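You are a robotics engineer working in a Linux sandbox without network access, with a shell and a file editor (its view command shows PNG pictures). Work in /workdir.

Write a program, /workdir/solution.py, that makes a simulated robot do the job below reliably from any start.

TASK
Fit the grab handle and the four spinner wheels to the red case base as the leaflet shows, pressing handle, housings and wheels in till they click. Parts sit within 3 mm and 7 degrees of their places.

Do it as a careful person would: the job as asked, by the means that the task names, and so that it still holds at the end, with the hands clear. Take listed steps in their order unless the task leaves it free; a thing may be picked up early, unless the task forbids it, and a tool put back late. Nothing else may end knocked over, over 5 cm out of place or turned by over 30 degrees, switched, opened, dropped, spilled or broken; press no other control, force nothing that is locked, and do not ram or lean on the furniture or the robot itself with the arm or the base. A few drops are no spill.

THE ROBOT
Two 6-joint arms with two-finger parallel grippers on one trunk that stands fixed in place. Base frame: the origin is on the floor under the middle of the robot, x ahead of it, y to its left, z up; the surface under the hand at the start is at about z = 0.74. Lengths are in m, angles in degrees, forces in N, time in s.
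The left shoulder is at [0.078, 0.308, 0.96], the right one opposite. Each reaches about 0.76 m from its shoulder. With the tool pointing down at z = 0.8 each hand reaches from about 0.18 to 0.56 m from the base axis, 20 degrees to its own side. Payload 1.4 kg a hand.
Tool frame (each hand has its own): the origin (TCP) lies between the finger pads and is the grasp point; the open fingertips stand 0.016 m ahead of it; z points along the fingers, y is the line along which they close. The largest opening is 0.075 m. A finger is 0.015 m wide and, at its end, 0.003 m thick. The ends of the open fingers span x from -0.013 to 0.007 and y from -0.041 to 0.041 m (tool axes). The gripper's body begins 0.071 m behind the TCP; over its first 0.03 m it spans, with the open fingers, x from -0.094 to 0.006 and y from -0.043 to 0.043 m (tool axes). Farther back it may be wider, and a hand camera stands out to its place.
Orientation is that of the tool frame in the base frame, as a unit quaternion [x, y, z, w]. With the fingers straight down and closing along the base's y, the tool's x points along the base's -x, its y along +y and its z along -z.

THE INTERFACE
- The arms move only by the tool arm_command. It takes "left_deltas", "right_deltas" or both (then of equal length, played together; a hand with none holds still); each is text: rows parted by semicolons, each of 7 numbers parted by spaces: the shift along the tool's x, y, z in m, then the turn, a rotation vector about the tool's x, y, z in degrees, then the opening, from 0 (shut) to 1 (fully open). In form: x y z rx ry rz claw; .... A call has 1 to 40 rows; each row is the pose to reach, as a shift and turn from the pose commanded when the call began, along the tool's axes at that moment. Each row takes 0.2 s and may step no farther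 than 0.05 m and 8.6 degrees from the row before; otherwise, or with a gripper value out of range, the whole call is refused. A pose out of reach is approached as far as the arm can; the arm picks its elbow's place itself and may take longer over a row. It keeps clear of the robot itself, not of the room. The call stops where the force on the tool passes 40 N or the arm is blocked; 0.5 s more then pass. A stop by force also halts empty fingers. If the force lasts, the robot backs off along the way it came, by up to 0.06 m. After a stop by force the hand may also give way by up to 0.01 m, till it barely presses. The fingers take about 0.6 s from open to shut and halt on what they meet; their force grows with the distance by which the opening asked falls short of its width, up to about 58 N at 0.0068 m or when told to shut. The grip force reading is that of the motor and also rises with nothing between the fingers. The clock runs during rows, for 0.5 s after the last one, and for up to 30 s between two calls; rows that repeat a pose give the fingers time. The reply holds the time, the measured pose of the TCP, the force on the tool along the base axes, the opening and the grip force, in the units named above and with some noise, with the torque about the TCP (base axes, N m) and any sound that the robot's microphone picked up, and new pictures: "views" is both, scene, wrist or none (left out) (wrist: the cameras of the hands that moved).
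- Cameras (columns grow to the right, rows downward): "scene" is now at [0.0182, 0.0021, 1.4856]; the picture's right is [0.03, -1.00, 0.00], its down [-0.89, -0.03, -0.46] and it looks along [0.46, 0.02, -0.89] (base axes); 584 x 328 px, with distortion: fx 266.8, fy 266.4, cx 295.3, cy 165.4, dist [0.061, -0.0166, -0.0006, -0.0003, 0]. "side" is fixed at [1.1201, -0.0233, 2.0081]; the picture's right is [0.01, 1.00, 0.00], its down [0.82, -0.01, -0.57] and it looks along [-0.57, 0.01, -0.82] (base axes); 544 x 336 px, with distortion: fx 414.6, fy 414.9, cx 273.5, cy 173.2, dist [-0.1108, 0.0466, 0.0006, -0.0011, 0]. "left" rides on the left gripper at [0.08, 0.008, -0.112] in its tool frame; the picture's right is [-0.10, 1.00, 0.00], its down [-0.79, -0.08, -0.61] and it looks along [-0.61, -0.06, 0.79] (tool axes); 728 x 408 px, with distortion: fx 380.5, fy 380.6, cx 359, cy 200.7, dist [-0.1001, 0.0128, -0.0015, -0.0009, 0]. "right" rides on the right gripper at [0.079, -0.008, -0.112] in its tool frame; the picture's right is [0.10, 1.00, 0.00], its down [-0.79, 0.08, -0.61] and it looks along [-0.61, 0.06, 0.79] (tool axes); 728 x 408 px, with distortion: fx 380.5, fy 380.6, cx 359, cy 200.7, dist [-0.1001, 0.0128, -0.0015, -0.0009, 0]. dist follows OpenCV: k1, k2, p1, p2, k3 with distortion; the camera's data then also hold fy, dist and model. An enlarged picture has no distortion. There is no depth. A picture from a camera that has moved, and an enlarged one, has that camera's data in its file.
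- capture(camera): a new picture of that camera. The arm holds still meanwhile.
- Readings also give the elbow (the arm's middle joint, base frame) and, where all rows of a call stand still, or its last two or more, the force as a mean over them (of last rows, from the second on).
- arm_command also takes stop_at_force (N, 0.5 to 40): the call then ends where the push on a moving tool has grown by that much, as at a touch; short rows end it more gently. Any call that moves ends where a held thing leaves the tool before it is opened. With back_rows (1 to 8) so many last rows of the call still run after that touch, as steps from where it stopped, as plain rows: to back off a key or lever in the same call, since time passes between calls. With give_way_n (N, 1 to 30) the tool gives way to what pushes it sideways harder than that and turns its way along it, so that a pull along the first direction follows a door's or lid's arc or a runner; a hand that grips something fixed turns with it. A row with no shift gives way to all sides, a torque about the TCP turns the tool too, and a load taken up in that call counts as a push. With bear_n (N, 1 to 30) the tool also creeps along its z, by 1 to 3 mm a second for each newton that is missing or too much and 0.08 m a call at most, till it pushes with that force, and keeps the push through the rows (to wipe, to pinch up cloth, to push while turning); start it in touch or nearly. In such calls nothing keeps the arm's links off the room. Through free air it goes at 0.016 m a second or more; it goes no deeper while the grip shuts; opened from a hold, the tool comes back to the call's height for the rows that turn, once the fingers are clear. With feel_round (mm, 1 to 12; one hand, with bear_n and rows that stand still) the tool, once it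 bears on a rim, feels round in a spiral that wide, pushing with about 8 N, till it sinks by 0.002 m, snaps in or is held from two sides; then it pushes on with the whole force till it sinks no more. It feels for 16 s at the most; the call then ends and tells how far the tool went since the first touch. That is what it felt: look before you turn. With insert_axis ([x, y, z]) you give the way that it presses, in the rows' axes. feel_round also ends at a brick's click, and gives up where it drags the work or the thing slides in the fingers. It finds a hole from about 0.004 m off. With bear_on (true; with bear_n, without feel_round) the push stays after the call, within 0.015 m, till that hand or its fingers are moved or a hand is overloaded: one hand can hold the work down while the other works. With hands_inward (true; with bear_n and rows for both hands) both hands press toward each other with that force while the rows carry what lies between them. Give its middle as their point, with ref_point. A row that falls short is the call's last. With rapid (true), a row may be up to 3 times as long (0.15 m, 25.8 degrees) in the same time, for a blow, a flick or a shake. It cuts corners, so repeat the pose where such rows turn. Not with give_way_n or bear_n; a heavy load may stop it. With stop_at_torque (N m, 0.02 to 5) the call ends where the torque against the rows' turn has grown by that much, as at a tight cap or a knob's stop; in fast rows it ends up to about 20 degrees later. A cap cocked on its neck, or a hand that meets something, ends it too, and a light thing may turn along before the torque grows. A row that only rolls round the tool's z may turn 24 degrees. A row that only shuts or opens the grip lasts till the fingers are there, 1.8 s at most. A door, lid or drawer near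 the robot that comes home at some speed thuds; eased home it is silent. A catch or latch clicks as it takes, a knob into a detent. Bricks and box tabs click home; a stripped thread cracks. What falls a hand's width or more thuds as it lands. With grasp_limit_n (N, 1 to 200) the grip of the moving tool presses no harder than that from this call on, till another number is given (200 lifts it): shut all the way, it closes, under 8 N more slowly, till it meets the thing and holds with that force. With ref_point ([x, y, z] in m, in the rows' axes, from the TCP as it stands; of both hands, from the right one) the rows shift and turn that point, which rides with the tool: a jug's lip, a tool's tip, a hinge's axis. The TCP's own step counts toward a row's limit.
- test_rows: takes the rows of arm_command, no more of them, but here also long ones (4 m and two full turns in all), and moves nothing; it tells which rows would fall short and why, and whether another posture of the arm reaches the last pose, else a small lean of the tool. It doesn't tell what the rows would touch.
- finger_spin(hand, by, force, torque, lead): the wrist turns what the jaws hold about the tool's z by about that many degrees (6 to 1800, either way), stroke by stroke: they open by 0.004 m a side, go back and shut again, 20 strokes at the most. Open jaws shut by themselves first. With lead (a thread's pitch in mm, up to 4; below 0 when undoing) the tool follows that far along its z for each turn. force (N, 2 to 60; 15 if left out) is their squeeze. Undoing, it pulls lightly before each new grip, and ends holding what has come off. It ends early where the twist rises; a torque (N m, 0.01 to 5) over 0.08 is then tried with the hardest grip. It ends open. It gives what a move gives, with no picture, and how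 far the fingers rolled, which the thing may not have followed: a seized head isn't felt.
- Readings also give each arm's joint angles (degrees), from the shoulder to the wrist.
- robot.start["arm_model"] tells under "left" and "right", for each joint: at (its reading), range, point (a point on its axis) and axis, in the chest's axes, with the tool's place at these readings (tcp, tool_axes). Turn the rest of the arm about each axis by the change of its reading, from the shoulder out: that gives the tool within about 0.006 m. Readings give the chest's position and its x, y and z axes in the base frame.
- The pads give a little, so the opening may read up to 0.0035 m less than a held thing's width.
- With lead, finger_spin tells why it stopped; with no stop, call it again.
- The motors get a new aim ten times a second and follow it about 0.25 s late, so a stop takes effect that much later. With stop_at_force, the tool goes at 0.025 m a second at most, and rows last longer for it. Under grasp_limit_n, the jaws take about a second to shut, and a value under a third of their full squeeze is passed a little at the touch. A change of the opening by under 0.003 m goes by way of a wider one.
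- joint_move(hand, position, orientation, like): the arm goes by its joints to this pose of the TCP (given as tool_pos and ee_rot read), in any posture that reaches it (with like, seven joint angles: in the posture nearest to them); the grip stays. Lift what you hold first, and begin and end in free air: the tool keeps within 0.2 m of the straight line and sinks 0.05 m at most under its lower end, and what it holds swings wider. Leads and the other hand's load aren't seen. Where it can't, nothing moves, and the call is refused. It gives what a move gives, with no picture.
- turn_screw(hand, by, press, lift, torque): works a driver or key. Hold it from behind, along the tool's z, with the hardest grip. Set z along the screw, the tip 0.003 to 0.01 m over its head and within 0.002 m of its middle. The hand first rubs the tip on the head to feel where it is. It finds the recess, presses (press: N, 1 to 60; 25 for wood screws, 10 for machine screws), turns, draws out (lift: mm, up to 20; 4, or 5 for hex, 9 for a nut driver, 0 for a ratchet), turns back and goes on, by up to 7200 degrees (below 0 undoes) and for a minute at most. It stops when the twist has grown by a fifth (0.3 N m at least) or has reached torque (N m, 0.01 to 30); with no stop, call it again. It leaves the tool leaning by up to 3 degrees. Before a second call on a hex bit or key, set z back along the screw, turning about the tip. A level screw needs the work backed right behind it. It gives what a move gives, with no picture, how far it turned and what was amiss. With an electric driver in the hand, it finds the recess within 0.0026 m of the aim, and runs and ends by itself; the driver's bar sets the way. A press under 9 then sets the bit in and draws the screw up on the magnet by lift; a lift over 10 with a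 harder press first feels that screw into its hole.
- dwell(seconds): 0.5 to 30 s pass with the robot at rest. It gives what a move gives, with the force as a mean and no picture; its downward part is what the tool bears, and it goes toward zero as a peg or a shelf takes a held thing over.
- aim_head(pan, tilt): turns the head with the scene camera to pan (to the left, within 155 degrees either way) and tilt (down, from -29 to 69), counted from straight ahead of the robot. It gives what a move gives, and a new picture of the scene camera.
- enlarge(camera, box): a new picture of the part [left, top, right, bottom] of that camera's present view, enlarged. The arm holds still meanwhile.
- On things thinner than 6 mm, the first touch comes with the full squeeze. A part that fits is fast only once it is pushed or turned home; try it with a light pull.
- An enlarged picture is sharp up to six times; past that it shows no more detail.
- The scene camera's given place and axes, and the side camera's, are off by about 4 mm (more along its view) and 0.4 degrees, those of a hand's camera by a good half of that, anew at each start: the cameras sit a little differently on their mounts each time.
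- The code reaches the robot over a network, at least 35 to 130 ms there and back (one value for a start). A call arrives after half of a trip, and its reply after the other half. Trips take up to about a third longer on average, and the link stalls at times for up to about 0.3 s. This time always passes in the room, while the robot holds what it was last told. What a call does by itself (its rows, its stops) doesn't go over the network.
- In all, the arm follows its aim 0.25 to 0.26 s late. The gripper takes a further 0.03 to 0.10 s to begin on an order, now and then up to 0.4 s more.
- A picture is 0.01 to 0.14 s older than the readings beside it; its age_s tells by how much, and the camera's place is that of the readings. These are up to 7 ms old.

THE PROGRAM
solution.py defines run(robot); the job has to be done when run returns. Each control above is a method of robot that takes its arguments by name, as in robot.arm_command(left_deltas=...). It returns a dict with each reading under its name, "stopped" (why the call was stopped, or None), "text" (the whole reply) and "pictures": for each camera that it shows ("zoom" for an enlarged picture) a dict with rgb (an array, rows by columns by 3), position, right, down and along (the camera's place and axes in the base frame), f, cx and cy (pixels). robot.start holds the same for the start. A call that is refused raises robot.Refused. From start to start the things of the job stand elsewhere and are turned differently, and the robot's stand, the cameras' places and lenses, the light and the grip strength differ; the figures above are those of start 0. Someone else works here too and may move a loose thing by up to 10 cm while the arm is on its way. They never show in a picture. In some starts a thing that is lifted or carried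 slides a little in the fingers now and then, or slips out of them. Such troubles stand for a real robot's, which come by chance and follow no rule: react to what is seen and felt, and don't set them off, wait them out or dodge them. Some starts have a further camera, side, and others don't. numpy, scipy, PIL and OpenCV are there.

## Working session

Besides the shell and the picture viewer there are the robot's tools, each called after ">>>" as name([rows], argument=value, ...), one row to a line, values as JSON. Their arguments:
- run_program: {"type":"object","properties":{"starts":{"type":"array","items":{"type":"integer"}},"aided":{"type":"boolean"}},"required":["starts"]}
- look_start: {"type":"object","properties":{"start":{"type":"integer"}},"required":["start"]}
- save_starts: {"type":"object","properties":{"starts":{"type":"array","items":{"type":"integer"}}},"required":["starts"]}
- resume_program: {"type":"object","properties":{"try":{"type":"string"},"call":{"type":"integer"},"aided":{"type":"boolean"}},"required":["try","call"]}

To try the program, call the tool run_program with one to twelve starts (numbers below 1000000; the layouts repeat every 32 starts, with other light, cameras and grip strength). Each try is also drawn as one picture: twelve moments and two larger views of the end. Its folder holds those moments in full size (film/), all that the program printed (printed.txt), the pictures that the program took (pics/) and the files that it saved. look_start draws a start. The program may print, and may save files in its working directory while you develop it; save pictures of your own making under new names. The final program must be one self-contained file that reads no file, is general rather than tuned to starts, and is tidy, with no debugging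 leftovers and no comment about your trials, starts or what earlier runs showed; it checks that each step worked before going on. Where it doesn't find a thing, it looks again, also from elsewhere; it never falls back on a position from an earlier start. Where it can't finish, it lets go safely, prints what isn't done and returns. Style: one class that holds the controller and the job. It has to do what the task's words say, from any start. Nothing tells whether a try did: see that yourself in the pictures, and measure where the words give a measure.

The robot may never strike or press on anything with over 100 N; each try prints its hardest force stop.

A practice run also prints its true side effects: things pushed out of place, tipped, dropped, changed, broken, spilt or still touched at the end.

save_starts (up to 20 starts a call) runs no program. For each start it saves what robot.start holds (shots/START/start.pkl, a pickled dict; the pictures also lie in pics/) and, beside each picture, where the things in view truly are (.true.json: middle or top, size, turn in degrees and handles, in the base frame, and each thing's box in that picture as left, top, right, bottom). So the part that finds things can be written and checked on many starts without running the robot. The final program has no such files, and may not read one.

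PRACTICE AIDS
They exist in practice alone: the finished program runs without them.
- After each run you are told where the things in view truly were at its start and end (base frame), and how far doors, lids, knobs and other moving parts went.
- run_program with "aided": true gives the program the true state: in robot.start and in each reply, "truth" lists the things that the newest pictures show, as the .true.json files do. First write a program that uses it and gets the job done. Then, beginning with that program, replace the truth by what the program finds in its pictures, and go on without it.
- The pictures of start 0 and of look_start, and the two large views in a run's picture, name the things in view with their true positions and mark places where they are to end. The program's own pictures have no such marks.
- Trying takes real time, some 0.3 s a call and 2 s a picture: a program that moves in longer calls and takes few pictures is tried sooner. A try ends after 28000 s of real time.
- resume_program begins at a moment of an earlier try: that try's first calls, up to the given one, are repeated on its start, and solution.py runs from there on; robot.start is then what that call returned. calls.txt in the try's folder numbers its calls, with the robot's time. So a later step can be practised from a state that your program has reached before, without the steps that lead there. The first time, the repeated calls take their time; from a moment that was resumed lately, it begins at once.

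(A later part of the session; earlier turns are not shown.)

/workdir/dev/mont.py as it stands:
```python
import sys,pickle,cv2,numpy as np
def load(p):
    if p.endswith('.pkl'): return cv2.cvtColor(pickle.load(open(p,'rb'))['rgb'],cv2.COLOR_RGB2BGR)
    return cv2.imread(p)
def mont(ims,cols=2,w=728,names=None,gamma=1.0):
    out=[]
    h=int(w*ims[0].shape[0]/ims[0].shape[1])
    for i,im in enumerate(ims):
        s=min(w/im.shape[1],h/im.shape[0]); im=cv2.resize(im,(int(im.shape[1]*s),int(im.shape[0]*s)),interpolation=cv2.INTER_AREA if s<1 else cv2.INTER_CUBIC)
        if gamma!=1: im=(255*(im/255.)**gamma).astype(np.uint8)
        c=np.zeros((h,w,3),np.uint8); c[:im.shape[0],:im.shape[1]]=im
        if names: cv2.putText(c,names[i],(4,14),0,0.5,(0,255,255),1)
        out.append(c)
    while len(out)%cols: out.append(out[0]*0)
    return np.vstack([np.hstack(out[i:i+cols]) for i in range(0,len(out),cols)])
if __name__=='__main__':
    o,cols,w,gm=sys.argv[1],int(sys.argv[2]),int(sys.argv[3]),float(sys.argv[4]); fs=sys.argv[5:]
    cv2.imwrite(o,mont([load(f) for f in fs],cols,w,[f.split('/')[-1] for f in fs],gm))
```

```bash
cd /workdir && cat src/f_planning.py; ls runs/024_start11 | head -30; grep -n "!!" runs/024_start11/log.txt | head -20
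```

```text
# ---------------------------------------------------------------- room for the hand

CELL = 2.5 * MM
MAP_CORNER, MAP_CELLS = np.array([0.1, -0.75]), np.array([330, 600])
MAP_PLACES = np.dstack([MAP_CORNER + CELL * (np.indices(MAP_CELLS).transpose(1, 2, 0) + 0.5), np.full(MAP_CELLS, TABLE_Z)])
LEVELS = np.r_[np.arange(0, 56), np.arange(56, 160, 5)]
BACK_OFF, HOVER = 0.025, 0.05
PARKED = {hand: np.radians([45 * side, -35, 135, 40, 0, 0]) for hand, side in SIDE.items()}


def hand_points(side):
    """Rows of place, radius and the way that the point goes with the opening; for the fingers and for the body."""
    depths, back, front, thick = np.transpose(FINGER)
    rungs = np.r_[16, 12, np.arange(6.6, -50, -7)]
    rim = [(np.interp(z, depths, edge), z) for edge in (back, front) for z in rungs] + [(1.5, 16)]
    fingers = [(x, way * (1 + share * (np.interp(z, depths, thick) + LEAST_PLAY / MM - 1)), z, 0, way)
               for (x, z), share, way in product(rim, (0, 0.5, 1), (1, -1))]
    across = np.linspace(-94, 8, 7)
    rail = [(x, y, z, 0, 0) for x, y, z in product(across, np.linspace(-43, 43, 6), (-71, -101))
            if z == -71 or abs(y) == 43 or x in (-94, 8)]
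    slides = [(x + 3, way * y, -58, 0, way) for x, y, way in product(across, (4, 30), (1, -1))]
    camera = [(x, side * y, z, 0, 0) for x, y, z in product((74, 89, 104), (-6, 22), (-138, -122, -106))]
    round_parts = [(x, 8 * side, -128, 10, 0) for x in (10, 30, 50)] + [(-44, 0, z, 31, 0) for z in (-110, -135)]
    return [np.array(rows) * (MM, MM, MM, MM, 1) for rows in (fingers, rail + slides + camera + round_parts)]


HAND_POINTS = {hand: hand_points(side) for hand, side in SIDE.items()}
LINE_OF_SIGHT = np.linspace((25, 0, -20), (70, 0, -95), 7) * MM


def hand_spheres(hand, q, widths, root=np.eye(4)):
    """Where the fingers' points are, where the spheres of hand and forearm are, and their radii."""
    T, places, axes = arm_chain(hand, q)
    T = root @ T
    fingers, body = (apply(T, rows[:, :3]) + (widths / 2 * T[:, :3, 1].T).T[:, None] * rows[:, 4:] for rows in HAND_POINTS[hand])
    arm = np.stack([places[4], places[4] + 0.072 * axes[4], *np.linspace(places[3], places[2], 5)], axis=1)
    return fingers, np.hstack([body, apply(root, arm)]), np.r_[HAND_POINTS[hand][1][:, 3], 0.042, 0.04, [0.048] * 5]


def cells_of(points):
    return tuple(np.moveaxis(np.clip(((points[..., :2] - MAP_CORNER) / CELL).astype(int), 0, MAP_CELLS - 1), -1, 0))


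def arm_mask(view, hand, q):
    """The pixels of a view that an arm may cover."""
    fingers, spheres, radii = hand_spheres(hand, q[None], np.array([FULL_OPENING]))
    T, places, _ = arm_chain(hand, q)
    body = spheres[0, radii < 0.04]
    ahead = apply(inv(T), body)[:, 0] > 0.009
    cube = 0.04 * np.array(list(product((-1, 1), repeat=3)))
    limbs = [np.vstack([a + cube, b + cube]) for a, b in zip(places[1:], places[2:])]
    return widened(filled([pixels_of(view, points) for points in (fingers[0], body[ahead], body[~ahead], *limbs)], view.size), 25)


def table_map(view):
    """Which cells are table, and heights that are safe to assume for what a survey hasn't accounted for."""
    pixels = np.rint(pixels_of(view, MAP_PLACES)).astype(int)
    column, row = np.moveaxis(np.clip(pixels, 0, view.size - 1), -1, 0)
    table = view.table[row, column] & (pixels[..., 0] == column) & (pixels[..., 1] == row)
    strange = opened(~view.shown & ~view.veiled & ~widened(~view.table, 25), 11)
    before_table = np.maximum.accumulate(table[::-1], axis=0)[::-1]
    heights = np.where(before_table, 0.1 * (table & strange[row, column]), 0.39)
    heights[np.all(np.abs(MAP_PLACES[..., :2]) < PLATE_CORNER[:2] + 10 * MM, axis=2)] = PLATE_CORNER[2] - TABLE_Z
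    return table, np.float32(heights)


def relief(heights, things):
    """A map of heights over the table with things (kind and pose) added."""
    heights = heights.copy()
    for kind, T in things:
        points = apply(T, kind.points)
        np.maximum.at(heights, cells_of(points), points[:, 2] - TABLE_Z)
    return cv2.morphologyEx(heights, cv2.MORPH_CLOSE, np.ones((3, 3), np.uint8))


def distance_field(heights):
    """For each level over each cell, the distance to the nearest thing that stands on the table."""
    field = np.empty((len(LEVELS), *MAP_CELLS), np.float32)
    across, up = np.full(MAP_CELLS, 999, np.float32), np.zeros(MAP_CELLS, np.float32)
    for k, (level, step) in enumerate(zip(LEVELS, np.diff(LEVELS, prepend=0))):
        flat = np.minimum(cv2.distanceTransform(np.uint8(heights <= (level + 0.1) * CELL), cv2.DIST_L2, 3), 999)
        up += step
        slant = cv2.magnitude(across, up)
        nearer = flat <= slant
        np.copyto(across, flat, where=nearer)
        np.copyto(up, 0, where=nearer)
        field[k] = np.minimum(flat, slant) * CELL
    return field


def clearance(field, points):
    level = np.searchsorted(LEVELS, np.maximum(points[..., 2] - TABLE_Z, 0) / CELL, 'right') - 1
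    return field[(level, *cells_of(points))]


def posture(room, hand, T):
    return joints_for(hand, inv(room.roots[hand]) @ T)


def hand_room(room, hand, q, widths):
    """The fingers' clearances, their height over the table, and the least clearance of all else."""
    fingers, spheres, radii = hand_spheres(hand, q, widths, room.roots[hand])
    body = np.minimum(clearance(room.field, spheres), spheres[..., 2] - TABLE_Z) - radii
    return clearance(room.field, fingers), fingers[..., 2].min(axis=1) - TABLE_Z, body.min(axis=1)


def plate_gap(room, hand, q):
    """How far the robot takes the gripper's body to be from its mounting plate. It won't go nearer than 30 mm."""
    corners = apply(tool_pose(hand, q - room.offsets[hand]), np.array(list(product((-94, 6), (-43, 43), (-71, -101)))) * MM)
    return norm(np.maximum(np.abs(corners) - PLATE_CORNER, 0), axis=2).min(axis=1)


def stance_risks(room, hand, poses, widths):
    """How risky it is to bring the tool to each pose and away again; infinite where it can't be done."""
    risks = np.full(len(poses), np.inf)
    tilt = np.arccos(np.clip(-poses[:, 2, 2], -1, 1))
    upright = np.flatnonzero((tilt < 80 * DEG) & (poses[:, 1, 3] * SIDE[hand] > -0.27) & (widths <= WIDEST_GRIP))
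    for use in np.array_split(upright, len(upright) // 4000 + 1):
        back = backed(poses[use], BACK_OFF)
        q = posture(room, hand, np.array([poses[use], back, raised(poses[use], 0.035), raised(back, HOVER)]))
        slack = np.minimum(joint_room(q), 85 * DEG - np.abs(q[..., 4])).min(axis=0)
        elbow = q[:3, :, 2].min(axis=0)
        gap = plate_gap(room, hand, q[0])
        keep = (slack > 7 * DEG) & (elbow > STRETCHED + 2 * DEG) & (gap > 30 * MM)
        use, slack, elbow, gap, q = use[keep], slack[keep], elbow[keep], gap[keep], q[:, keep]
        fingers, height, body = hand_room(room, hand, q[0], widths[use])
        fingers_back, _, body_back = hand_room(room, hand, q[1], widths[use])
        fingers, body = np.minimum(fingers, fingers_back), np.minimum(body, body_back)
        touching = np.sum(fingers == 0, axis=1)
        outlook = clearance(room.field, apply(poses[use], LINE_OF_SIGHT)).min(axis=1)
        risk = (5 * ramp(fingers.min(axis=1), 8 * MM, 0) ** 2 + 1.5 * touching + 8 * ramp(height, 4 * MM, -4 * MM) ** 2
                + 8 * ramp(body, 16 * MM, 0) ** 2 + 5 * ramp(slack, 20 * DEG, 4 * DEG) ** 2
                + 10 * ramp(elbow, 62 * DEG, STRETCHED) ** 2 + 3 * ramp(outlook, 8 * MM, 0) + 6 * ramp(gap, 38 * MM, 30 * MM)
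                + (tilt[use] / (45 * DEG)) ** 2 + 8 * ramp(tilt[use], 57 * DEG, 80 * DEG))
        for mishap in room.mishaps:
            risk += 4 * np.exp(-np.sum(((poses[use] - mishap)[:, :3] / (0.6, 0.6, 0.6, 0.03)) ** 2, axis=(1, 2)))
        risks[use] = np.where((touching < 9) & (height > -4 * MM) & (body > 2 * MM), risk, np.inf)
    return risks


def route(room, hand, start, goal, width, load):
    """Postures from start to goal: the shortest way by the joints that keeps hand and load (points) well clear."""
    best, least = None, np.inf
    for first, last, detour in product((0, 0.04, 0.09, 0.16), (0, 0.04, 0.09, 0.16), (False, True)):
        stops = posture(room, hand, np.array([start, raised(start, first), raised(goal, last), goal]))
        stops = np.clip(np.insert(stops, 2, PARKED[hand], axis=0) if detour else stops, *JOINT_RANGE.T)
        q = paced(hand, stops[0], stops[np.r_[False, norm(np.diff(stops[:-1], axis=0), axis=1) > 1e-6, True]], 0.04)
        fine = paced(hand, stops[0], q, 0.015)
        fingers, height, body = hand_room(room, hand, fine, np.full(len(fine), width))
        carried = apply(room.roots[hand] @ tool_pose(hand, fine), load)
        carried = np.minimum(clearance(room.field, carried), carried[..., 2] - TABLE_Z)
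        gaps = np.min([fingers.min(axis=1), height, body, carried.min(axis=1)], axis=0)
        cost = len(q) + 20 * np.sum(ramp(gaps, 0.035, 0) ** 3)
        if cost < least and gaps.min() >= min(4 * MM, gaps[0], gaps[-1]):
            best, least = q, cost
    return best


def table_margin(table):
    return cv2.distanceTransform(np.uint8(table), cv2.DIST_L2, 3) * CELL


def free_spots(room, count=12):
    """Places on the table, well apart, with room to set a part down."""
    x, y, _ = MAP_PLACES.T.swapaxes(1, 2)
    gap = np.minimum(room.field[0], table_margin(room.table)) * ((x > 0.23) & (x < 0.6) & (np.abs(y) < 0.48))
    merit = np.where(gap > 0.042, np.minimum(gap, 0.075) - 0.04 * np.hypot(x - 0.36, y), 0)
    spots = []
    while len(spots) < count and merit.max() > 0:
        spot = MAP_PLACES[np.unravel_index(merit.argmax(), merit.shape)]
        merit[np.hypot(x - spot[0], y - spot[1]) < 0.1] = 0
        spots.append(spot)
    return np.reshape(spots, (-1, 3))


def free_shifts(room, kind, T, count=20):
    """Shifts by which a part can slide toward open table without meeting anything or nearing the edge."""
    points = apply(T, kind.points[::25])
    steps = rz(AROUND)[:, None, :, 0] * np.arange(0, 0.245, 0.01)[:, None]
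    middles = points.mean(axis=0) + steps
    touching = np.mean(clearance(room.field, points + steps[:, :, None]) < 2 * MM, axis=2)
    margin = table_margin(room.table)[cells_of(middles)]
    free = np.minimum.accumulate((touching < touching[0, 0] + 0.02) & (margin > min(margin[0, 0], 0.045) - 4 * MM), axis=1)
    merit = np.minimum(room.field[0][cells_of(middles)], 0.08) - 0.1 * np.hypot(middles[..., 0] - 0.4, middles[..., 1] / 2)
    ends = free & (np.arange(free.shape[1]) % 4 == 3)
    return steps[ends][np.argsort(-merit[ends])[:count]]


# ---------------------------------------------------------------- choosing grips and stations

RELAY_RISK, PUSH_RISK, FAIR_RISK, HIGH_RISK = 3.0, 5.0, 6.0, 12.0
NO_PLAN = Record(risk=np.inf, way_in=np.inf)
MOST_SWIVEL = 35 * DEG
SKEWS = np.radians([20, -20, 35, -35, 50, -50, 62, -62])
FINGERTIPS, PUSH_OPENING = np.array([1.5, 0, 16]) * MM, 14 * MM
LEANS = np.array([rz(way) @ ry(tilt * DEG) @ rz(roll) @ ry(np.pi)
                  for tilt in (0, 15, 30, 45, 57) for way in AROUND[::2 if tilt else 24] for roll in AROUND])


def risk_of(plan):
    return plan.risk


def weigh(room, hands, stations, grips):
    """The risk for each pose of a part, each hand and each grip."""
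    poses, widths = (stations[:, None] @ grips.poses).reshape(-1, 4, 4), np.tile(grips.widths, len(stations))
    return np.stack([stance_risks(room, hand, poses, widths).reshape(len(stations), -1) for hand in hands], axis=1)


def least_risks(room, kind, poses):
    """The least risk of taking up a part, for each of some poses."""
    return np.min(weigh(room, SIDE, poses, kind.grips) + kind.grips.risks, axis=(1, 2))


def centre_of(kind, T):
    return apply(T, kind.points.mean(axis=0))


def pushing_stances(kind, T, way):
    """Tool poses with the fingertips just over the table and just behind a part that is to be pushed along a way."""
    points, rows = apply(T, kind.points), HAND_POINTS['left'][0]
    fingers = apply(pose(LEANS), rows[:, :3] + PUSH_OPENING / 2 * rows[:, 4:] * Y_AXIS - FINGERTIPS)
    height = points[:, 2].min() + 4 * MM - fingers[..., 2].min(axis=1)
    front = np.where(fingers[..., 2] + height[:, None] < points[:, 2].max(), fingers @ way, 0).max(axis=1)
    behind = np.min((points - centre_of(kind, T)) @ way) - front - 6 * MM
    return pose(LEANS, centre_of(kind, T) * (1, 1, 0) + np.outer(behind, way) + np.outer(height, Z_AXIS) - LEANS @ FINGERTIPS)


def hovering(stance):
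    """Where the tool waits over a stance; lower if the camera is underneath, so that the part stays in its view."""
    return raised(backed(stance, BACK_OFF), HOVER * (1 + 0.5 * min(stance[2, 0], 0)))


def askew(poses, widths, skew):
    """Tool poses turned about the upright through their pads, and the widths to open for.

    Fingers that shut from there turn the part on the table, till they hold it as the grip was meant to.
    """
    wider = (widths + 22 * MM * np.abs(np.sin(skew))) / np.cos(skew)
    return turned_about(poses, (poses @ PADS)[..., :3, 3], skew), wider


def by_sort(risks, grips):
    return np.minimum.reduceat(risks, np.flatnonzero(np.diff(grips.sorts, prepend=-1)), axis=-1)


def plan_ahead(room, grips, stations):
    """Fills in the risk that is still to come once a part rests at each station.

    Gives, for each hand and grip, the risk to come once the part is held that way.
    """
    risks = by_sort(weigh(room, SIDE, np.array([station.pose for station in stations]), grips), grips)
    final = np.array([station.final for station in stations])
    toll = np.array([station.toll for station in stations])
    onward = np.where(final, toll, np.inf)
    for _ in range(4):
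        held = (risks + onward[:, None, None]).min(axis=0)
        onward = toll + np.where(final, 0, (risks + by_sort(grips.risks, grips) + held).min(axis=(1, 2)))
    for station, risk in zip(stations, onward):
        station.onward = risk
    return held[:, grips.sorts]


def table_stations(kind, spots):
    """Ways to set a part down between two grips."""
    return [Record(pose=shifted(rest, spot), seat=None, final=False, toll=RELAY_RISK + 1.5 * min(k, 2))
            for k, rests in enumerate(kind.rests[:3]) for rest in rests[::2] for spot in spots]
calls.txt
film
film.png
log.txt
pics
printed.txt
s001.jpg
s008.jpg
s013.jpg
s015.jpg
s023.jpg
s031.jpg
s039.jpg
s047.jpg
s050.jpg
s053.jpg
s056.jpg
s059.jpg
s062.jpg
s065.jpg
s067.jpg
s070.jpg
s073.jpg
s076.jpg
s079.jpg
s082.jpg
s084.jpg
s092.jpg
s097.jpg
s106.jpg
```

```bash
cd /workdir && cat runs/024_start11/printed.txt | cut -c1-200 | head -60; wc runs/024_start11/log.txt; cat dev/brief.py; cat dev/log.py
```

```text
Setback: can't get at the swivel housing
Setback: can't get at the swivel housing
Setback: can't get at the swivel housing
Setback: can't get at the swivel housing
Setback: can't get at the swivel housing
Setback: can't get at the swivel housing
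Setback: can't get at the swivel housing
Setback: can't get at the swivel housing
Setback: can't get at the swivel housing
Setback: can't get at the swivel housing
Setback: can't get at the swivel housing
Setback: can't get at the wheel fork
Setback: can't get at the twin wheel
All parts are fitted.
  862  9170 45712 runs/024_start11/log.txt
"""dev: brief.py run [starts] - one line for each move of a logged run"""
import sys,glob,re
for d in sorted(glob.glob('/workdir/runs/%s_start*'%sys.argv[1]),key=lambda d:int(d.split('start')[1])):
    if sys.argv[2:] and d.split('start')[1] not in sys.argv[2:]: continue
    out=[]
    for l in open(d+'/log.txt'):
        m=re.match(r'PLAN( RESCUE)? skew (\S+) \w+ (\w+) (\w)\w+ \((\S+) (\S+) \S+\) up (\d+) risk (\S+) tilt (\d+)',l)
        if m: out.append('| %s%s%s %s%s r%.0f'%('R' if m[1] else '',m[3][:2],m[4],'sk%s '%m[2] if m[2]!='0' else '','(%.2f,%.2f)'%(float(m[5]),float(m[6])) if float(m[8])>8 else '',float(m[8])))
        m=re.match(r'   grip w(\d+)',l)
        if m: out.append('w'+m[1])
        m=re.match(r'STATION .*\) (\w+) (\w+) onward (\S+) tilt (\d+)',l)
        if m: out.append(('>tab' if m[1]=='table' else '>hou' if m[2]=='relay' else '>')+m[4])
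        if l.startswith('CHECKED') and 'not done' not in l: out.append('ok')
        m=re.match(r'SETBACK call (\d+) \S+ (.*)',l)
        if m: out.append('!!%s %s'%(m[1],m[2][:70]))
        if l.startswith('AUDIT') or 'HEARD' in l and l.split()[1]!='snap': out.append('{%s}'%' '.join(l.split()))
        if l.startswith('END'): out.append(l.strip())
    print(d.split('/')[-1],' '.join(out).replace('  ',' '),'\n')
import time, pickle, traceback
np.set_printoptions(precision=1, suppress=True, linewidth=200)
K6=np.r_[[1000]*3,[57.3]*3]
LOG=open('log.txt','a',buffering=1)
def say(*a): print(*a,file=LOG)
FITS=[]; TRACE=open('trace.txt','a',buffering=1)
_fit=fit_shape
def fit_shape(view,shape,guess,cover,screens=(),passes=3):
    f=_fit(view,shape,guess,cover,screens,passes)
    if passes>3: view.__dict__.setdefault('fits',[]).append((shape,f,screens)); FITS.append((f,guess))
    return f
def overlay(view,items):
    im=(255*(cv2.cvtColor(view.rgb,cv2.COLOR_RGB2BGR)/255.)**.7).astype(np.uint8)
    for k,(shape,T,sc) in enumerate(items):
        s=edge_samples(view,shape,T,sc,spacing=4.0,most=3000)
        if len(s.edge):
            p=np.rint(edge_lines(view,shape,T,s)[0]).astype(int); im[p[:,1],p[:,0]]=[(0,255,255),(255,255,0),(255,0,255)][k%3]
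    return im
def short(T): return '(%.3f %.3f %.3f)'%tuple(T[:3,3])
def tilt_of(T): return np.arccos(np.clip(-T[2,2],-1,1))/DEG
class Logged(Assembler):
    n=0; view=None; calls=0; t0=time.time()
    def call(s,control,**k):
        s.calls+=1; r=super().call(control,**k)
        if r.get('heard'): say('   HEARD',r['heard'],'call',s.calls)
        if r.get('stopped'): say('   STOPPED',r['stopped'],'call',s.calls)
        for l in r['text'].split('\n'):
            if not l.startswith(('left_','right_','chest','clock','head pan','heard','stopped')) and 'allow a turn' not in l and 'stops so far' not in l and control=='arm_command': say('   TEXT call',s.calls,l[:200])
        return r
    def flush(s):
        v=s.view; s.view=None
        if v is not None:
            cv2.imwrite('w%03d.jpg'%v.n,overlay(v,[(a,f.pose,c) for a,f,c in getattr(v,'fits',[])]),[1,85])
    def wrist_view(s,h):
        s.flush(); v=super().wrist_view(h); s.n+=1; v.n=s.n; v.call=s.calls; s.view=v
        say(' look w%03d call %d'%(s.n,s.calls),h,np.rint(s.joints(h)/DEG).astype(int)); return v
    def report(s,tag):
        say('   %s'%tag,' | '.join('%.2f n%d %s'%(f.support,f.count,twist_to(g,f.pose)*K6) for f,g in FITS)); FITS.clear()
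    def see_base(s,v,*a):
        t0=inv(s.base())@s.tool(v.hand); r=super().see_base(v,*a); n=len(FITS); say('   base %.2f n%d %stool corr'%(FITS[-1][0].support,FITS[-1][0].count,'try%d '%n*(n>1)),twist_to(t0,inv(s.base())@s.tool(v.hand))*K6); FITS.clear(); return r
    def see_fingers(s,v): r=super().see_fingers(v); s.report('fingers'); return r
    def see_held(s,v):
        try: return super().see_held(v)
        finally: s.report('held')
    def see_part(s,*a): r=super().see_part(*a); s.report('part'); return r
    def trim(s,h,T,p,slack,tries=4):
        c=s.calls; e=super().trim(h,T,p,slack,tries); now=s.tool(h)
        say('   trim %.1f in %d'%(e,s.calls-c),*([np.r_[apply(now,p)-apply(T,p),rotvec(now[:3,:3]@T[:3,:3].T)]*K6,'lag',(s.aim[h]-s.joints(h))/DEG,s.reading[h+'_contact_force']] if e>3 else [])); return e
    def follow(s,h,goals):
        super().follow(h,goals); print(s.calls,h[0],*np.round(np.r_[goals[-1],s.aim[h],s.joints(h),s.links(h)]/DEG,2),file=TRACE)
    def press(s,h,p,F): say('   press',F); return super().press(h,p,F)
    def off_seat(s,seat): o=super().off_seat(seat); say('   off',o*K6); return o
    def set_opening(s,h,o): super().set_opening(h,o); say('   opening %.1f -> %.1f call %d'%(o*1e3,s.reading[h+'_width']*1e3,s.calls))
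    def survey(s):
        s.flush(); t=time.process_time(); v=super().survey(); s.n+=1
        say('SURVEY s%03d call %d clock %.0f real %.0f cpu %.0f (+%.1f)'%(s.n,s.calls,s.reading['clock'],time.time()-s.t0,time.process_time(),time.process_time()-t),'missing',[k.name for k in PARTS+STANDS+[LEAFLET] for _ in range(s.missing(k))],
            ' '.join('%s%.2f'%(i.kind.name.split()[-1][:2],i.quality) for i in s.things if i.seat is None))
        cv2.imwrite('s%03d.jpg'%s.n,overlay(v,[(i.kind.shape,inv(v.pose)@s.place(i),()) for i in s.things]),[1,85])
        s.dump(); return v
    def dump(s):
        d=dict(vars(s)); [d.pop(k,0) for k in ('robot','view','reading')]
        pack=lambda i: {**vars(i),'kind':i.kind.name}
        d['things']=[pack(i) for i in s.things]; d['room']={**vars(s.room),'field':None,'clutter':np.uint8(s.room.clutter*100+.5)}
        d['held']=s.held and {**vars(s.held),'item':pack(s.held.item)}; d.pop('truth',0); d['maps']={}
        import gzip; pickle.dump(d,gzip.open('state%04d.pk'%s.calls,'wb',1))
    def plan(s,kind):
        t=time.process_time(); p=super().plan(kind)
        return s.tell(p,t,'PLAN')
    def plan_rescue(s): t=time.process_time(); return s.tell(super().plan_rescue(),t,'PLAN RESCUE')
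    def tell(s,p,t,tag):
        if p and p.action==s.push: say(tag,'skew 77 %s %s %s up 0 risk %.1f tilt %.0f'%(p.item.kind.name,p.hand,short(p.item.pose),p.risk,tilt_of(p.stance)),'shift',p.shift*1e3)
        elif p: kind=p.item.kind; say(tag,'skew %.0f'%(p.skew/DEG if p.action==s.carry else 99),'%s %s %s up %.0f risk %.1f tilt %.0f cpu %.1f'%(kind.name,p.hand,short(s.place(p.item)),np.arccos(np.clip(s.place(p.item)[2,2],-1,1))/DEG,p.risk,tilt_of(s.place(p.item)@p.grip),time.process_time()-t))
        return p
    def choose_grip(s,plan,T):
        g,w,o=super().choose_grip(plan,T); say('   grip w%.1f open %.1f tilt %.0f'%(w*1e3,o*1e3,tilt_of(T@g)),g[:3,3]*1e3); return g,w,o
    def choose_station(s,st):
        c=super().choose_station(st)
        if c: say('STATION',short(c[0].pose),'table' if c[0].seat is None else 'seat','final' if c[0].final else 'relay','onward %.1f tilt %.0f call %d'%(c[0].onward,tilt_of(c[0].pose@c[1]@inv(s.held.grip)),s.calls))
        return c
    def settle(s,seat,sw): item=s.held.item; super().settle(seat,sw); say('CHECKED',item.kind.name,'done' if s.fitted(item) else 'not done','swivel %.1f'%(s.swivel_of(item)/DEG),s.clicks)
    def audit(s,v):
        b=[(id(i),i.kind.name) for i in s.seated()]; sw=s.swivels.copy(); super().audit(v); a=[(id(i),i.kind.name) for i in s.seated()]
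        if a!=b or (sw!=s.swivels).any(): say('AUDIT lost',[x[1] for x in b if x not in a],'gained',[x[1] for x in a if x not in b],(s.swivels-sw)/DEG)
    def search_in(s,v,p,k): r=super().search_in(v,p,k); say('   ANEW',k.name,[(short(i.pose),round(i.quality,2)) for i in s.things if i.kind is k and i.seat is None]); return r
    def face_label(s): say('LABEL %.2f'%s.label,'yaw %.0f'%(np.arctan2(s.base()[1,0],s.base()[0,0])/DEG)); super().face_label()
    def recover(s):
        say('SETBACK call',s.calls,traceback.format_exc().strip().split('\n')[-1]); s.flush(); super().recover()
    def finish(s): super().finish(); s.flush(); say('END clock %.0f real %.0f cpu %.0f'%(s.reading['clock'],time.time()-s.t0,time.process_time()))
def run(robot): Logged(robot).run()
```

```bash
cd /workdir && python3 dev/brief.py 024 11 6 3| sed 's/ | /\n/g' | cut -c1-200
```

```text
024_start3
Rwhr r6 w38 >tab1
har (0.24,-0.33) r9 w22 >0 ok
hol r3 w54 >15 ok
hol r4 w54 >1 ok
hol r7 w54 >44 !!186 the base isn't where it was >45 ok
hor r8 w54 >22 ok
fol r6 w13 >hou30
for r2 w13 >45 ok
fol r7 w13 >hou61
for r0 w13 >15 ok
fol (0.55,0.29) r11 w29 >tab15
fol r4 w13 >hou30
fol r0 w13 >0 ok
fol (0.21,0.17) r25 w24 >tab15
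for (0.25,0.21) r13 w24 >hou60
for r2 w24 >5 ok
whr r0 w38 >17 ok
whr r1 w38 >43 ok
whr r2 w38 >1 ok
whr r0 w38 >30 ok END clock 1023 real 1311 cpu 191 

024_start6
Rfol sk77 (0.68,0.13) r31
hal r2 w22 >45 ok
hol r3 w54 >0 ok
hol r4 w54 >30 ok
hol r6 w54 >30 ok
hol (0.42,0.46) r8 w54 >46 ok
fol r1 w13 >46 !!284 the wheel fork didn't go in >46 ok
fol (0.64,0.44) r12 w13 >hou31
fol r6 w13 >44 ok
fol (0.55,0.43) r17 w10 >tab38
fol r5 w13 >29 ok
fol (0.72,0.31) r26 w29 >tab54
for (0.43,-0.23) r9 w13 >hou60
for sk99 r3 w13 ok
whr r1 w38 >43 ok
whr r6 w50 >30 ok
whr (0.66,-0.16) r8 w50 >46 ok
whr (0.68,-0.26) r11 w50 >tab45
whl r3 w38 >30 ok END clock 986 real 1387 cpu 307 

024_start11
Rwhr (0.22,-0.10) r15 w50 >tab16
Rhol sk77 (0.21,0.09) r11
hal r0 w22 >15 ok
hol r1 w54 >0 ok
hol r1 w54 >14 ok
hol r3 w54 >30 ok
hor (0.20,-0.01) r8 w54 !!219 can't get at the swivel housing
hor (0.20,-0.01) r12 w54 !!236 can't get at the swivel housing
hol (0.20,-0.01) r14 w54 !!254 can't get at the swivel housing
hor (0.20,-0.01) r16 w54 !!277 can't get at the swivel housing
hol (0.20,-0.01) r18 w54 !!295 can't get at the swivel housing
hor (0.20,-0.01) r20 w54 !!318 can't get at the swivel housing
hol sk77 (0.20,-0.01) r14
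hor r8 w54 !!355 can't get at the swivel housing
hor (0.22,-0.08) r8 w54 !!372 can't get at the swivel housing
hor (0.22,-0.08) r12 w54 !!389 can't get at the swivel housing
hor (0.22,-0.08) r13 w54 !!406 can't get at the swivel housing
hor (0.22,-0.08) r16 w54 !!423 can't get at the swivel housing
hol sk77 (0.22,-0.08) r9
hor (0.21,-0.13) r9 w54 >16 ok
fol r4 w13 >tab7
fol r1 w13 >45 ok
fol r8 w29 >tab15
fol r1 w13 >44 ok
fol (0.21,0.25) r13 w13 !!619 can't get at the wheel fork
fol (0.21,0.25) r17 w13 >hou60
fol r0 w13 >1 ok
fol (0.34,0.53) r20 w10 >tab14
for (0.27,-0.08) r12 w24 >hou60
fol sk99 r0 w13 ok
whr r0 w38 !!805 can't get at the twin wheel
whl r4 w50 >30 ok
whr r4 w50 >33 ok
whr r0 w38 >14 ok
whl r1 w38 >1 ok END clock 1370 real 1733 cpu 475 
```

```bash
cd /workdir && cat dev/span.sh; dev/span.sh 024_start11 200 300 220; echo ......; dev/span.sh 024_start11 335 460 220
```

```text
#!/bin/sh
# span.sh run_start from to : log lines between two call numbers
awk -v a=$2 -v b=$3 '{ if (match($0,/call [0-9]+/)) c=substr($0,RSTART+5,RLENGTH-5)+0; if (c>=a && c<=b) print }' /workdir/runs/$1/log.txt | grep -v 'stops so far' | sed 's/tool corr//; s/  */ /g; s/\[ /[/g' | cut -c1-${4:-120}
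 HEARD snap call 200
 off [-1.2 1. -1.8 0.3 0.2 -0.3]
 off [-1.2 1. -1.8 0.3 0.2 -0.3]
 opening 61.0 -> 61.1 call 202
 look w046 call 204 left [20 13 134 43 -28 -70]
 base 0.64 n624 [0.2 0.4 0.8 0. -0.2 -0.1]
 part 0.75 n344 [-0. -0. -0.2 -0. -0.1 -0. ]
CHECKED swivel housing done swivel 0.0 [1 1 1 0 1]
SURVEY s047 call 214 clock 316 real 464 cpu 140 (+1.7) missing [] ba0.50 le0.73 st0.67 st0.56 ho0.58 wh0.45 wh0.40 wh0.41 fo0.45 fo0.44 fo0.39 fo0.50 wh0.48
PLAN skew 0 swivel housing right (0.205 -0.015 0.749) up 0 risk 8.4 tilt 30 cpu 1.7
 look w048 call 216 right [41 17 133 18 27 96]
 part 0.70 n301 [6.5 14.7 4.1 -0.6 0.4 0.8]
 grip w54.0 open 68.0 tilt 30 [-16.5 0. 11.8]
 look w049 call 218 right [42 25 138 5 27 97]
 part 0.70 n387 [-1.1 1.8 0.8 0. 0.1 -0.2]
 TEXT call 219 right hand out of reach, approached as far as the arm can: row 3 (row 3: the arm would meet the robot's body; short by 0.008 m and 0.0 degrees)
 trim 8.5 in 0 [5.5 -6.7 9.4 -0.4 0. -0.2] lag [2. 3.4 0.5 -4.2 -0.2 2.2] [1.6, 0.7, 0.2]
SETBACK call 219 RuntimeError: can't get at the swivel housing
 opening 75.8 -> 74.8 call 221
SURVEY s050 call 231 clock 337 real 482 cpu 143 (+1.6) missing [] ba0.48 le0.73 st0.68 st0.56 ho0.58 wh0.43 wh0.39 wh0.42 fo0.45 fo0.46 fo0.40 fo0.50 wh0.47
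PLAN skew 0 swivel housing right (0.205 -0.015 0.749) up 0 risk 12.4 tilt 30 cpu 2.1
 look w051 call 233 right [40 17 133 18 28 95]
 part 0.69 n304 [5.3 14.3 4.1 -0.6 0.4 0.5]
 grip w54.0 open 68.0 tilt 30 [-16.5 0. 11.8]
 look w052 call 235 right [41 24 139 5 27 96]
 part 0.70 n387 [0.2 2.5 0.9 0.1 0.2 0.1]
 TEXT call 236 right hand out of reach, approached as far as the arm can: row 2 (row 2: the arm would meet the robot's body; short by 0.004 m and 0.0 degrees)
 trim 14.4 in 0 [5. -11.1 17.8 -0.5 0.5 -0.2] lag [3. 5.5 0.1 -6.9 -0.5 3.2] [0.3, -0.6, 0.0]
SETBACK call 236 RuntimeError: can't get at the swivel housing
 opening 76.0 -> 74.7 call 238
SURVEY s053 call 248 clock 359 real 502 cpu 148 (+1.9) missing [] ba0.50 le0.73 st0.68 st0.56 ho0.58 wh0.44 wh0.40 wh0.42 fo0.46 fo0.43 fo0.40 fo0.50 wh0.48
PLAN skew 0 swivel housing left (0.205 -0.015 0.749) up 0 risk 14.0 tilt 15 cpu 2.1
 look w054 call 250 left [-51 25 111 44 -16 -91]
 part 0.71 n312 [0.8 4.9 -0. 0.5 0.5 -0.7]
 grip w54.0 open 68.0 tilt 16 [0. -2.8 14.6]
 look w055 call 252 left [-51 31 116 32 -17 -91]
 part 0.72 n408 [-0.8 -1.1 -0.1 0.1 0.1 0.3]
 trim 4.8 in 0 [3.4 -1.7 6.1 -0.5 -0.3 0.3] lag [-0.5 1.3 0.9 -1.1 -0.4 -0.4] [-0.4, 1.5, 6.1]
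 trim 4.4 in 1 [2.6 -1.7 5.8 -0.6 -0.3 -0.1] lag [-0.4 1.9 0.9 -0.7 -1. 0.4] [-0.8, 4.6, 8.1]
SETBACK call 254 RuntimeError: can't get at the swivel housing
 opening 76.0 -> 74.9 call 256
 opening 82.7 -> 74.7 call 260
SURVEY s056 call 272 clock 387 real 528 cpu 153 (+2.2) missing [] ba0.49 le0.73 st0.68 st0.56 ho0.58 wh0.44 wh0.40 wh0.41 fo0.44 fo0.45 fo0.40 fo0.50 wh0.48
PLAN skew 0 swivel housing right (0.205 -0.015 0.749) up 0 risk 16.4 tilt 30 cpu 1.6
 look w057 call 274 right [40 17 133 18 28 95]
 part 0.70 n303 [4.8 14.6 4. -0.8 0.5 0.7]
 grip w54.0 open 68.0 tilt 30 [-16.5 0. 11.8]
 look w058 call 276 right [41 24 139 6 27 96]
 part 0.70 n384 [1. 2.3 1. 0.1 0. 0.1]
 TEXT call 277 right hand out of reach, approached as far as the arm can: row 2 (row 2: the arm would meet the robot's body; short by 0.004 m and 0.0 degrees)
 trim 14.6 in 0 [5.9 -11.1 17.8 -0.5 0.6 -0. ] lag [3.1 5.3 0.6 -7.2 -0.5 3.6] [0.7, -0.8, 1.2]
SETBACK call 277 RuntimeError: can't get at the swivel housing
 opening 76.0 -> 74.9 call 279
SURVEY s059 call 289 clock 408 real 549 cpu 157 (+1.9) missing [] ba0.49 le0.73 st0.68 st0.56 ho0.58 wh0.44 wh0.40 wh0.42 fo0.44 fo0.45 fo0.40 fo0.50 wh0.49
PLAN skew 0 swivel housing left (0.205 -0.015 0.749) up 0 risk 18.1 tilt 15 cpu 41.4
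 look w060 call 291 left [-51 24 113 43 -16 -91]
 part 0.71 n318 [0.8 4.1 -0.1 0.7 0.5 -0.5]
 grip w54.0 open 68.0 tilt 16 [0. -2.8 14.6]
 look w061 call 293 left [-51 31 117 31 -16 -92]
 part 0.72 n408 [-0.5 -1.2 -0.2 0.1 0. 0.2]
 trim 4.8 in 0 [3.2 -1.3 6.3 -0.5 -0.3 0.2] lag [-0.5 1.7 0.8 -1.3 -0.4 -0.5] [1.1, 1.7, 7.1]
 trim 4.7 in 1 [2.7 -1.7 6.1 -0.8 -0.3 -0.3] lag [-0.5 2.2 0.7 -0.9 -0.9 0.3] [0.9, 1.9, 7.6]
SETBACK call 295 RuntimeError: can't get at the swivel housing
 opening 75.8 -> 74.8 call 297
......
SURVEY s067 call 349 clock 566 real 805 cpu 289 (+2.1) missing [] ba0.49 le0.73 st0.68 st0.56 ho0.64 wh0.44 wh0.42 fo0.43 fo0.46 fo0.39 fo0.50 wh0.48 wh0.42
PLAN skew 0 swivel housing right (0.219 -0.077 0.749) up 1 risk 7.7 tilt 15 cpu 0.2
 look w068 call 351 right [54 28 106 49 3 22]
 part 0.73 n319 [0.4 13.2 1.5 1.1 0.6 -0.2]
 grip w54.0 open 68.0 tilt 16 [0. -2.8 14.6]
 look w069 call 353 right [55 34 110 40 3 23]
 part 0.70 n404 [-0. 2.1 0.7 -0.1 -0. 0.1]
 trim 4.2 in 0 [1.3 1.5 5.9 -0.2 0.6 -0.1] lag [0.5 1.1 1.5 -2.2 0.2 0.6] [1.2, -3.6, 8.6]
 trim 4.1 in 1 [0.4 1.9 5.8 -0.2 0.8 -0. ] lag [0.4 2. 1.5 -0.6 -0. 0.6] [2.1, -0.2, 7.8]
SETBACK call 355 RuntimeError: can't get at the swivel housing
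 opening 75.6 -> 75.2 call 357
SURVEY s070 call 367 clock 586 real 828 cpu 292 (+2.1) missing [] ba0.49 le0.73 st0.67 st0.56 ho0.63 wh0.44 wh0.40 fo0.44 fo0.44 fo0.39 fo0.50 wh0.47 wh0.42
PLAN skew 0 swivel housing right (0.219 -0.077 0.749) up 1 risk 8.2 tilt 16 cpu 0.3
 look w071 call 369 right [40 4 139 24 13 99]
 part 0.69 n323 [3. 14.1 4.3 0.2 0.5 0.5]
 grip w54.0 open 68.0 tilt 15 [-2.8 -0. 14.6]
 TEXT call 370 right hand out of reach, approached as far as the arm can: row 2 (row 2: the arm would meet the robot's body; short by 0.006 m and 0.0 degrees)
 look w072 call 371 right [41 7 143 19 13 99]
 part 0.70 n352 [0.6 1.1 0.5 0.2 0.3 0.2]
 TEXT call 372 right hand out of reach, approached as far as the arm can: row 6 (row 6: the arm would meet the robot's body; short by 0.004 m and 0.0 degrees)
 trim 25.8 in 0 [4.8 -3.8 38.2 -0. 0.9 -0.1] lag [2.1 9.8 3.1 -12.8 -0.9 2.3] [0.4, -0.8, 1.2]
SETBACK call 372 RuntimeError: can't get at the swivel housing
 opening 76.0 -> 75.1 call 374
SURVEY s073 call 384 clock 606 real 849 cpu 295 (+2.1) missing [] ba0.48 le0.73 st0.67 st0.56 ho0.63 wh0.44 wh0.40 fo0.43 fo0.43 fo0.39 fo0.50 wh0.49 wh0.42
PLAN skew 0 swivel housing right (0.219 -0.077 0.749) up 1 risk 12.3 tilt 16 cpu 2.5
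 look w074 call 386 right [40 4 139 23 13 99]
 part 0.70 n323 [3.3 14.7 4.3 0.2 0.5 0.7]
 grip w54.0 open 68.0 tilt 15 [-2.8 0. 14.6]
 TEXT call 387 right hand out of reach, approached as far as the arm can: row 2 (row 2: the arm would meet the robot's body; short by 0.009 m and 0.0 degrees)
 look w075 call 388 right [41 6 143 20 12 100]
 part 0.70 n349 [-0.6 0.3 0.4 0.2 0.2 -0.1]
 trim 18.9 in 0 [3.1 -0.6 28.2 -0.6 0.4 -0. ] lag [0.5 7.5 2.7 -9.7 -0.3 0.7] [2.3, 1.2, -0.1]
SETBACK call 389 RuntimeError: can't get at the swivel housing
 opening 76.1 -> 74.5 call 391
SURVEY s076 call 401 clock 628 real 880 cpu 300 (+2.2) missing [] ba0.50 le0.73 st0.68 st0.57 ho0.63 wh0.44 wh0.39 fo0.45 fo0.45 fo0.38 fo0.49 wh0.48 wh0.41
PLAN skew 0 swivel housing right (0.219 -0.077 0.749) up 1 risk 12.8 tilt 15 cpu 2.5
 look w077 call 403 right [54 28 106 50 3 22]
 part 0.73 n319 [0.5 13.4 1.4 1. 0.6 0.1]
 grip w54.0 open 64.0 tilt 16 [0. -14.3 12.7]
 look w078 call 405 right [54 36 107 42 2 22]
 part 0.74 n413 [-0.1 2. 0.8 -0. -0.1 -0.1]
 trim 5.8 in 0 [0.8 -0.2 8.6 -0.3 0.5 -0.1] lag [0.4 1.5 1.3 -2.1 0.3 0.5] [2.2, 0.0, 8.9]
SETBACK call 406 RuntimeError: can't get at the swivel housing
 opening 71.8 -> 72.3 call 408
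SURVEY s079 call 418 clock 650 real 902 cpu 306 (+2.2) missing [] ba0.49 le0.73 st0.67 st0.56 ho0.63 wh0.45 wh0.41 fo0.45 fo0.45 fo0.39 fo0.51 wh0.47 wh0.41
PLAN skew 0 swivel housing right (0.219 -0.077 0.749) up 1 risk 15.8 tilt 31 cpu 2.0
 look w080 call 420 right [31 12 142 18 28 90]
 part 0.72 n306 [5.2 17.2 5.3 0.1 0.6 0.6]
 grip w54.0 open 68.0 tilt 30 [7.5 0. 11.8]
 TEXT call 421 right hand out of reach, approached as far as the arm can: row 2 (row 2: the arm would meet the robot's body; short by 0.007 m and 0.0 degrees)
 look w081 call 422 right [33 14 145 12 28 91]
 part 0.72 n333 [-0.2 0.6 -0.1 -0.1 0.1 0.1]
 TEXT call 423 right hand out of reach, approached as far as the arm can: row 7 (row 7: the arm would meet the robot's body; short by 0.006 m and 0.0 degrees)
 trim 23.9 in 0 [6.1 -7.9 34.5 -1. 0.8 -0.3] lag [2.7 10.4 2.1 -13.4 -0.2 2.8] [0.5, -0.5, 1.4]
SETBACK call 423 RuntimeError: can't get at the swivel housing
 opening 75.9 -> 75.0 call 425
SURVEY s082 call 435 clock 672 real 924 cpu 311 (+2.2) missing [] ba0.49 le0.73 st0.67 st0.56 ho0.63 wh0.43 wh0.39 fo0.44 fo0.41 fo0.40 fo0.50 wh0.49 wh0.43
PLAN skew 77 swivel housing left (0.219 -0.077 0.749) up 0 risk 9.3 tilt 30 shift [18.1 -67.6 0. ]
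 look w083 call 437 left [-54 41 86 55 -31 19]
 part 0.68 n255 [2. 5.7 -0.5 0.5 0.3 -0.1]
 opening 14.0 -> 13.7 call 438
 trim 0.8 in 1
SURVEY s084 call 453 clock 706 real 962 cpu 323 (+3.8) missing [] ba0.49 le0.73 st0.67 st0.56 wh0.42 wh0.40 fo0.45 fo0.46 fo0.40 fo0.50 wh0.48 wh0.41 ho0.66
PLAN skew 0 swivel housing right (0.214 -0.134 0.749) up 0 risk 9.1 tilt 15 cpu 0.2
 look w085 call 455 right [39 16 125 40 7 41]
 part 0.72 n326 [15. 8.4 3.3 0.5 -0.8 0.2]
 grip w54.0 open 68.0 tilt 16 [-2.1 0. 11.7]
 look w086 call 457 right [39 22 132 29 7 42]
 part 0.71 n408 [2.6 0.6 0.9 -0. 0.1 0. ]
 trim 1.3 in 0
 trim 1.7 in 2
```

```bash
cd /workdir && cat dev/a3.py; python3 dev/a3.py 024_start11 219 236 254 355 372 389 406 423; grep -n "PLATE" src/*.py; python3 dev/mont.py /tmp/m.png 3 520 1 runs/024_start11/w055.jpg runs/024_start11/w069.jpg runs/024_start11/w072.jpg runs/024_start11/s053.jpg runs/024_start11/s070.jpg runs/024_start11/w078.jpg
```

```text
from lib2 import *
run=sys.argv[1]
for call in map(int,sys.argv[2:]):
    p=[f for f in sorted(glob.glob('/workdir/runs/%s/state*.pk'%run)) if int(f[-7:-3])<=call][-1]; s=restore(p)
    row=[l.split() for l in open('/workdir/runs/%s/trace.txt'%run) if int(l.split()[0])<=call][-1]; h='left' if row[1]=='l' else 'right'; a=np.radians(np.array(row[2:],float)).reshape(4,6)
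    off,gain=s.state[ARM_ROWS[h]][:2]; q=a[3]+off+gain*(a[3]-MID_JOINTS); T=s.root(h)@tool_pose(h,q)
    it=min((i for i in s.things if i.kind in PARTS),key=lambda i:norm(s.place(i)[:3,3]-T[:3,3])); s.map_room(leaving=it)
    print(call,row[0],'q',q/DEG,'offsets',off/DEG,'tcp',T[:3,3].round(3).tolist(),'lag',(a[1]-a[2])/DEG)
    for w in (0.039,0.025) if it.kind is FORK else (0.07,):
        f,sp,r=hand_spheres(h,q[None],np.array([w]),s.root(h)); c=clearance(s.room.field,sp[0])-r; g=sp[0,:,2]-TABLE_Z-r; cf=clearance(s.room.field,f[0]); loc=lambda P:(apply(inv(T),P)*1e3).round().tolist()
        print('  w',w,'finger h %.1f'%((f[0,:,2].min()-TABLE_Z)*1e3),'finger c',[(round(cf[k]*1e3),loc(f[0,k])) for k in np.argsort(cf)[:2]],'body',[(round(c[k]*1e3),loc(sp[0,k]),r[k]) for k in np.argsort(c)[:3]],'table',[(round(g[k]*1e3),loc(sp[0,k])) for k in np.argsort(g)[:1]])
219 219 q [ 40.89  27.82 141.86   7.15  29.34  94.02] offsets [-1.46  0.95  2.71  6.07  2.32 -2.95] tcp [0.204, -0.04, 0.775] lag [ 1.99  3.44  0.47 -4.25 -0.22  2.16]
  w 0.07 finger h 19.3 finger c [(0, [7.0, -41.0, 12.0]), (0, [7.0, -42.0, 7.0])] body [(0, [11.0, -65.0, -58.0], np.float64(0.0)), (10, [-6.0, -65.0, -58.0], np.float64(0.0)), (19, [11.0, -39.0, -58.0], np.float64(0.0))] table [(40, [-91.0, -65.0, -58.0])]
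236 236 q [ 40.16  25.67 142.09  10.07  29.61  93.22] offsets [-1.46  0.95  2.71  6.07  2.32 -2.95] tcp [0.203, -0.045, 0.784] lag [ 3.01  5.52  0.15 -6.87 -0.5   3.18]
  w 0.07 finger h 27.9 finger c [(0, [7.0, -42.0, 7.0]), (0, [7.0, -41.0, 12.0])] body [(0, [11.0, -65.0, -58.0], np.float64(0.0)), (10, [-6.0, -65.0, -58.0], np.float64(0.0)), (17, [-23.0, -65.0, -58.0], np.float64(0.0))] table [(49, [-91.0, 65.0, -58.0])]
254 254 q [-51.64  34.52 117.13  28.07 -16.51 -89.01] offsets [0.07 0.51 0.03 1.5  0.12 2.7 ] tcp [0.206, -0.017, 0.77] lag [-0.44  1.86  0.88 -0.74 -0.99  0.4 ]
  w 0.07 finger h 12.5 finger c [(10, [7.0, 42.0, 7.0]), (10, [11.0, 51.0, -35.0])] body [(2, [74.0, 22.0, -106.0], np.float64(0.0)), (7, [11.0, 65.0, -58.0], np.float64(0.0)), (9, [-91.0, -39.0, -58.0], np.float64(0.0))] table [(60, [-91.0, 65.0, -58.0])]
355 355 q [ 53.41  37.27 114.44  42.68   5.83  20.23] offsets [-1.46  0.95  2.71  6.07  2.32 -2.95] tcp [0.209, -0.081, 0.772] lag [ 0.39  1.97  1.53 -0.65 -0.02  0.57]
  w 0.07 finger h 15.2 finger c [(14, [7.0, 39.0, 12.0]), (14, [7.0, 41.0, 12.0])] body [(7, [-91.0, 39.0, -58.0], np.float64(0.0)), (14, [11.0, 65.0, -58.0], np.float64(0.0)), (15, [89.0, 6.0, -106.0], np.float64(0.0))] table [(62, [-91.0, -65.0, -58.0])]
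372 372 q [ 39.11  10.02 146.19  22.24  15.41  96.2 ] offsets [-1.46  0.95  2.71  6.07  2.32 -2.95] tcp [0.211, -0.088, 0.807] lag [  2.14   9.8    3.14 -12.79  -0.89   2.26]
  w 0.07 finger h 49.8 finger c [(2, [12.0, -55.0, -49.0]), (5, [10.0, -49.0, -28.0])] body [(0, [11.0, -65.0, -58.0], np.float64(0.0)), (5, [-6.0, -65.0, -58.0], np.float64(0.0)), (14, [-23.0, -65.0, -58.0], np.float64(0.0))] table [(97, [-91.0, 65.0, -58.0])]
389 389 q [ 40.31  12.21 146.62  19.31  14.58  97.6 ] offsets [-1.46  0.95  2.71  6.07  2.32 -2.95] tcp [0.21, -0.086, 0.797] lag [ 0.52  7.46  2.73 -9.68 -0.32  0.69]
  w 0.07 finger h 39.9 finger c [(2, [11.0, -53.0, -42.0]), (2, [11.0, -51.0, -35.0])] body [(0, [11.0, -65.0, -58.0], np.float64(0.0)), (5, [-6.0, -65.0, -58.0], np.float64(0.0)), (12, [-23.0, -65.0, -58.0], np.float64(0.0))] table [(89, [-91.0, 65.0, -58.0])]
406 406 q [ 52.52  38.57 111.66  44.3    5.41  19.54] offsets [-1.46  0.95  2.71  6.07  2.32 -2.95] tcp [0.219, -0.077, 0.773] lag [ 0.38  1.51  1.34 -2.11  0.27  0.53]
  w 0.07 finger h 16.0 finger c [(24, [7.0, 39.0, 12.0]), (24, [7.0, 41.0, 12.0])] body [(10, [-91.0, 65.0, -58.0], np.float64(0.0)), (11, [-91.0, 39.0, -58.0], np.float64(0.0)), (15, [104.0, 6.0, -106.0], np.float64(0.0))] table [(63, [-91.0, -65.0, -58.0])]
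423 423 q [ 32.43  17.48 148.58  14.28  29.51  89.65] offsets [-1.46  0.95  2.71  6.07  2.32 -2.95] tcp [0.204, -0.084, 0.801] lag [  2.72  10.41   2.14 -13.43  -0.2    2.83]
  w 0.07 finger h 44.4 finger c [(0, [7.0, -39.0, 12.0]), (0, [7.0, -41.0, 12.0])] body [(0, [11.0, -65.0, -58.0], np.float64(0.0)), (5, [-6.0, -65.0, -58.0], np.float64(0.0)), (12, [-23.0, -65.0, -58.0], np.float64(0.0))] table [(65, [-91.0, 65.0, -58.0])]
src/e_finding.py:5:MOUNTING_PLATE = loft([oblong(z, 300, 850, 0, 5) for z in (820, 880)], DARK)
src/e_finding.py:6:PLATE_CORNER = MOUNTING_PLATE.hulls[0].max(axis=0)
src/e_finding.py:104:    view.taken = widened(foreground | silhouette(view, MOUNTING_PLATE), 9)
src/e_finding.py:106:    view.screens = [*view.screens, apply(inv(view.pose), MOUNTING_PLATE.faces)]
src/f_planning.py:63:    heights[np.all(np.abs(MAP_PLACES[..., :2]) < PLATE_CORNER[:2] + 10 * MM, axis=2)] = PLATE_CORNER[2] - TABLE_Z
src/f_planning.py:110:    return norm(np.maximum(np.abs(corners) - PLATE_CORNER, 0), axis=2).min(axis=1)
```

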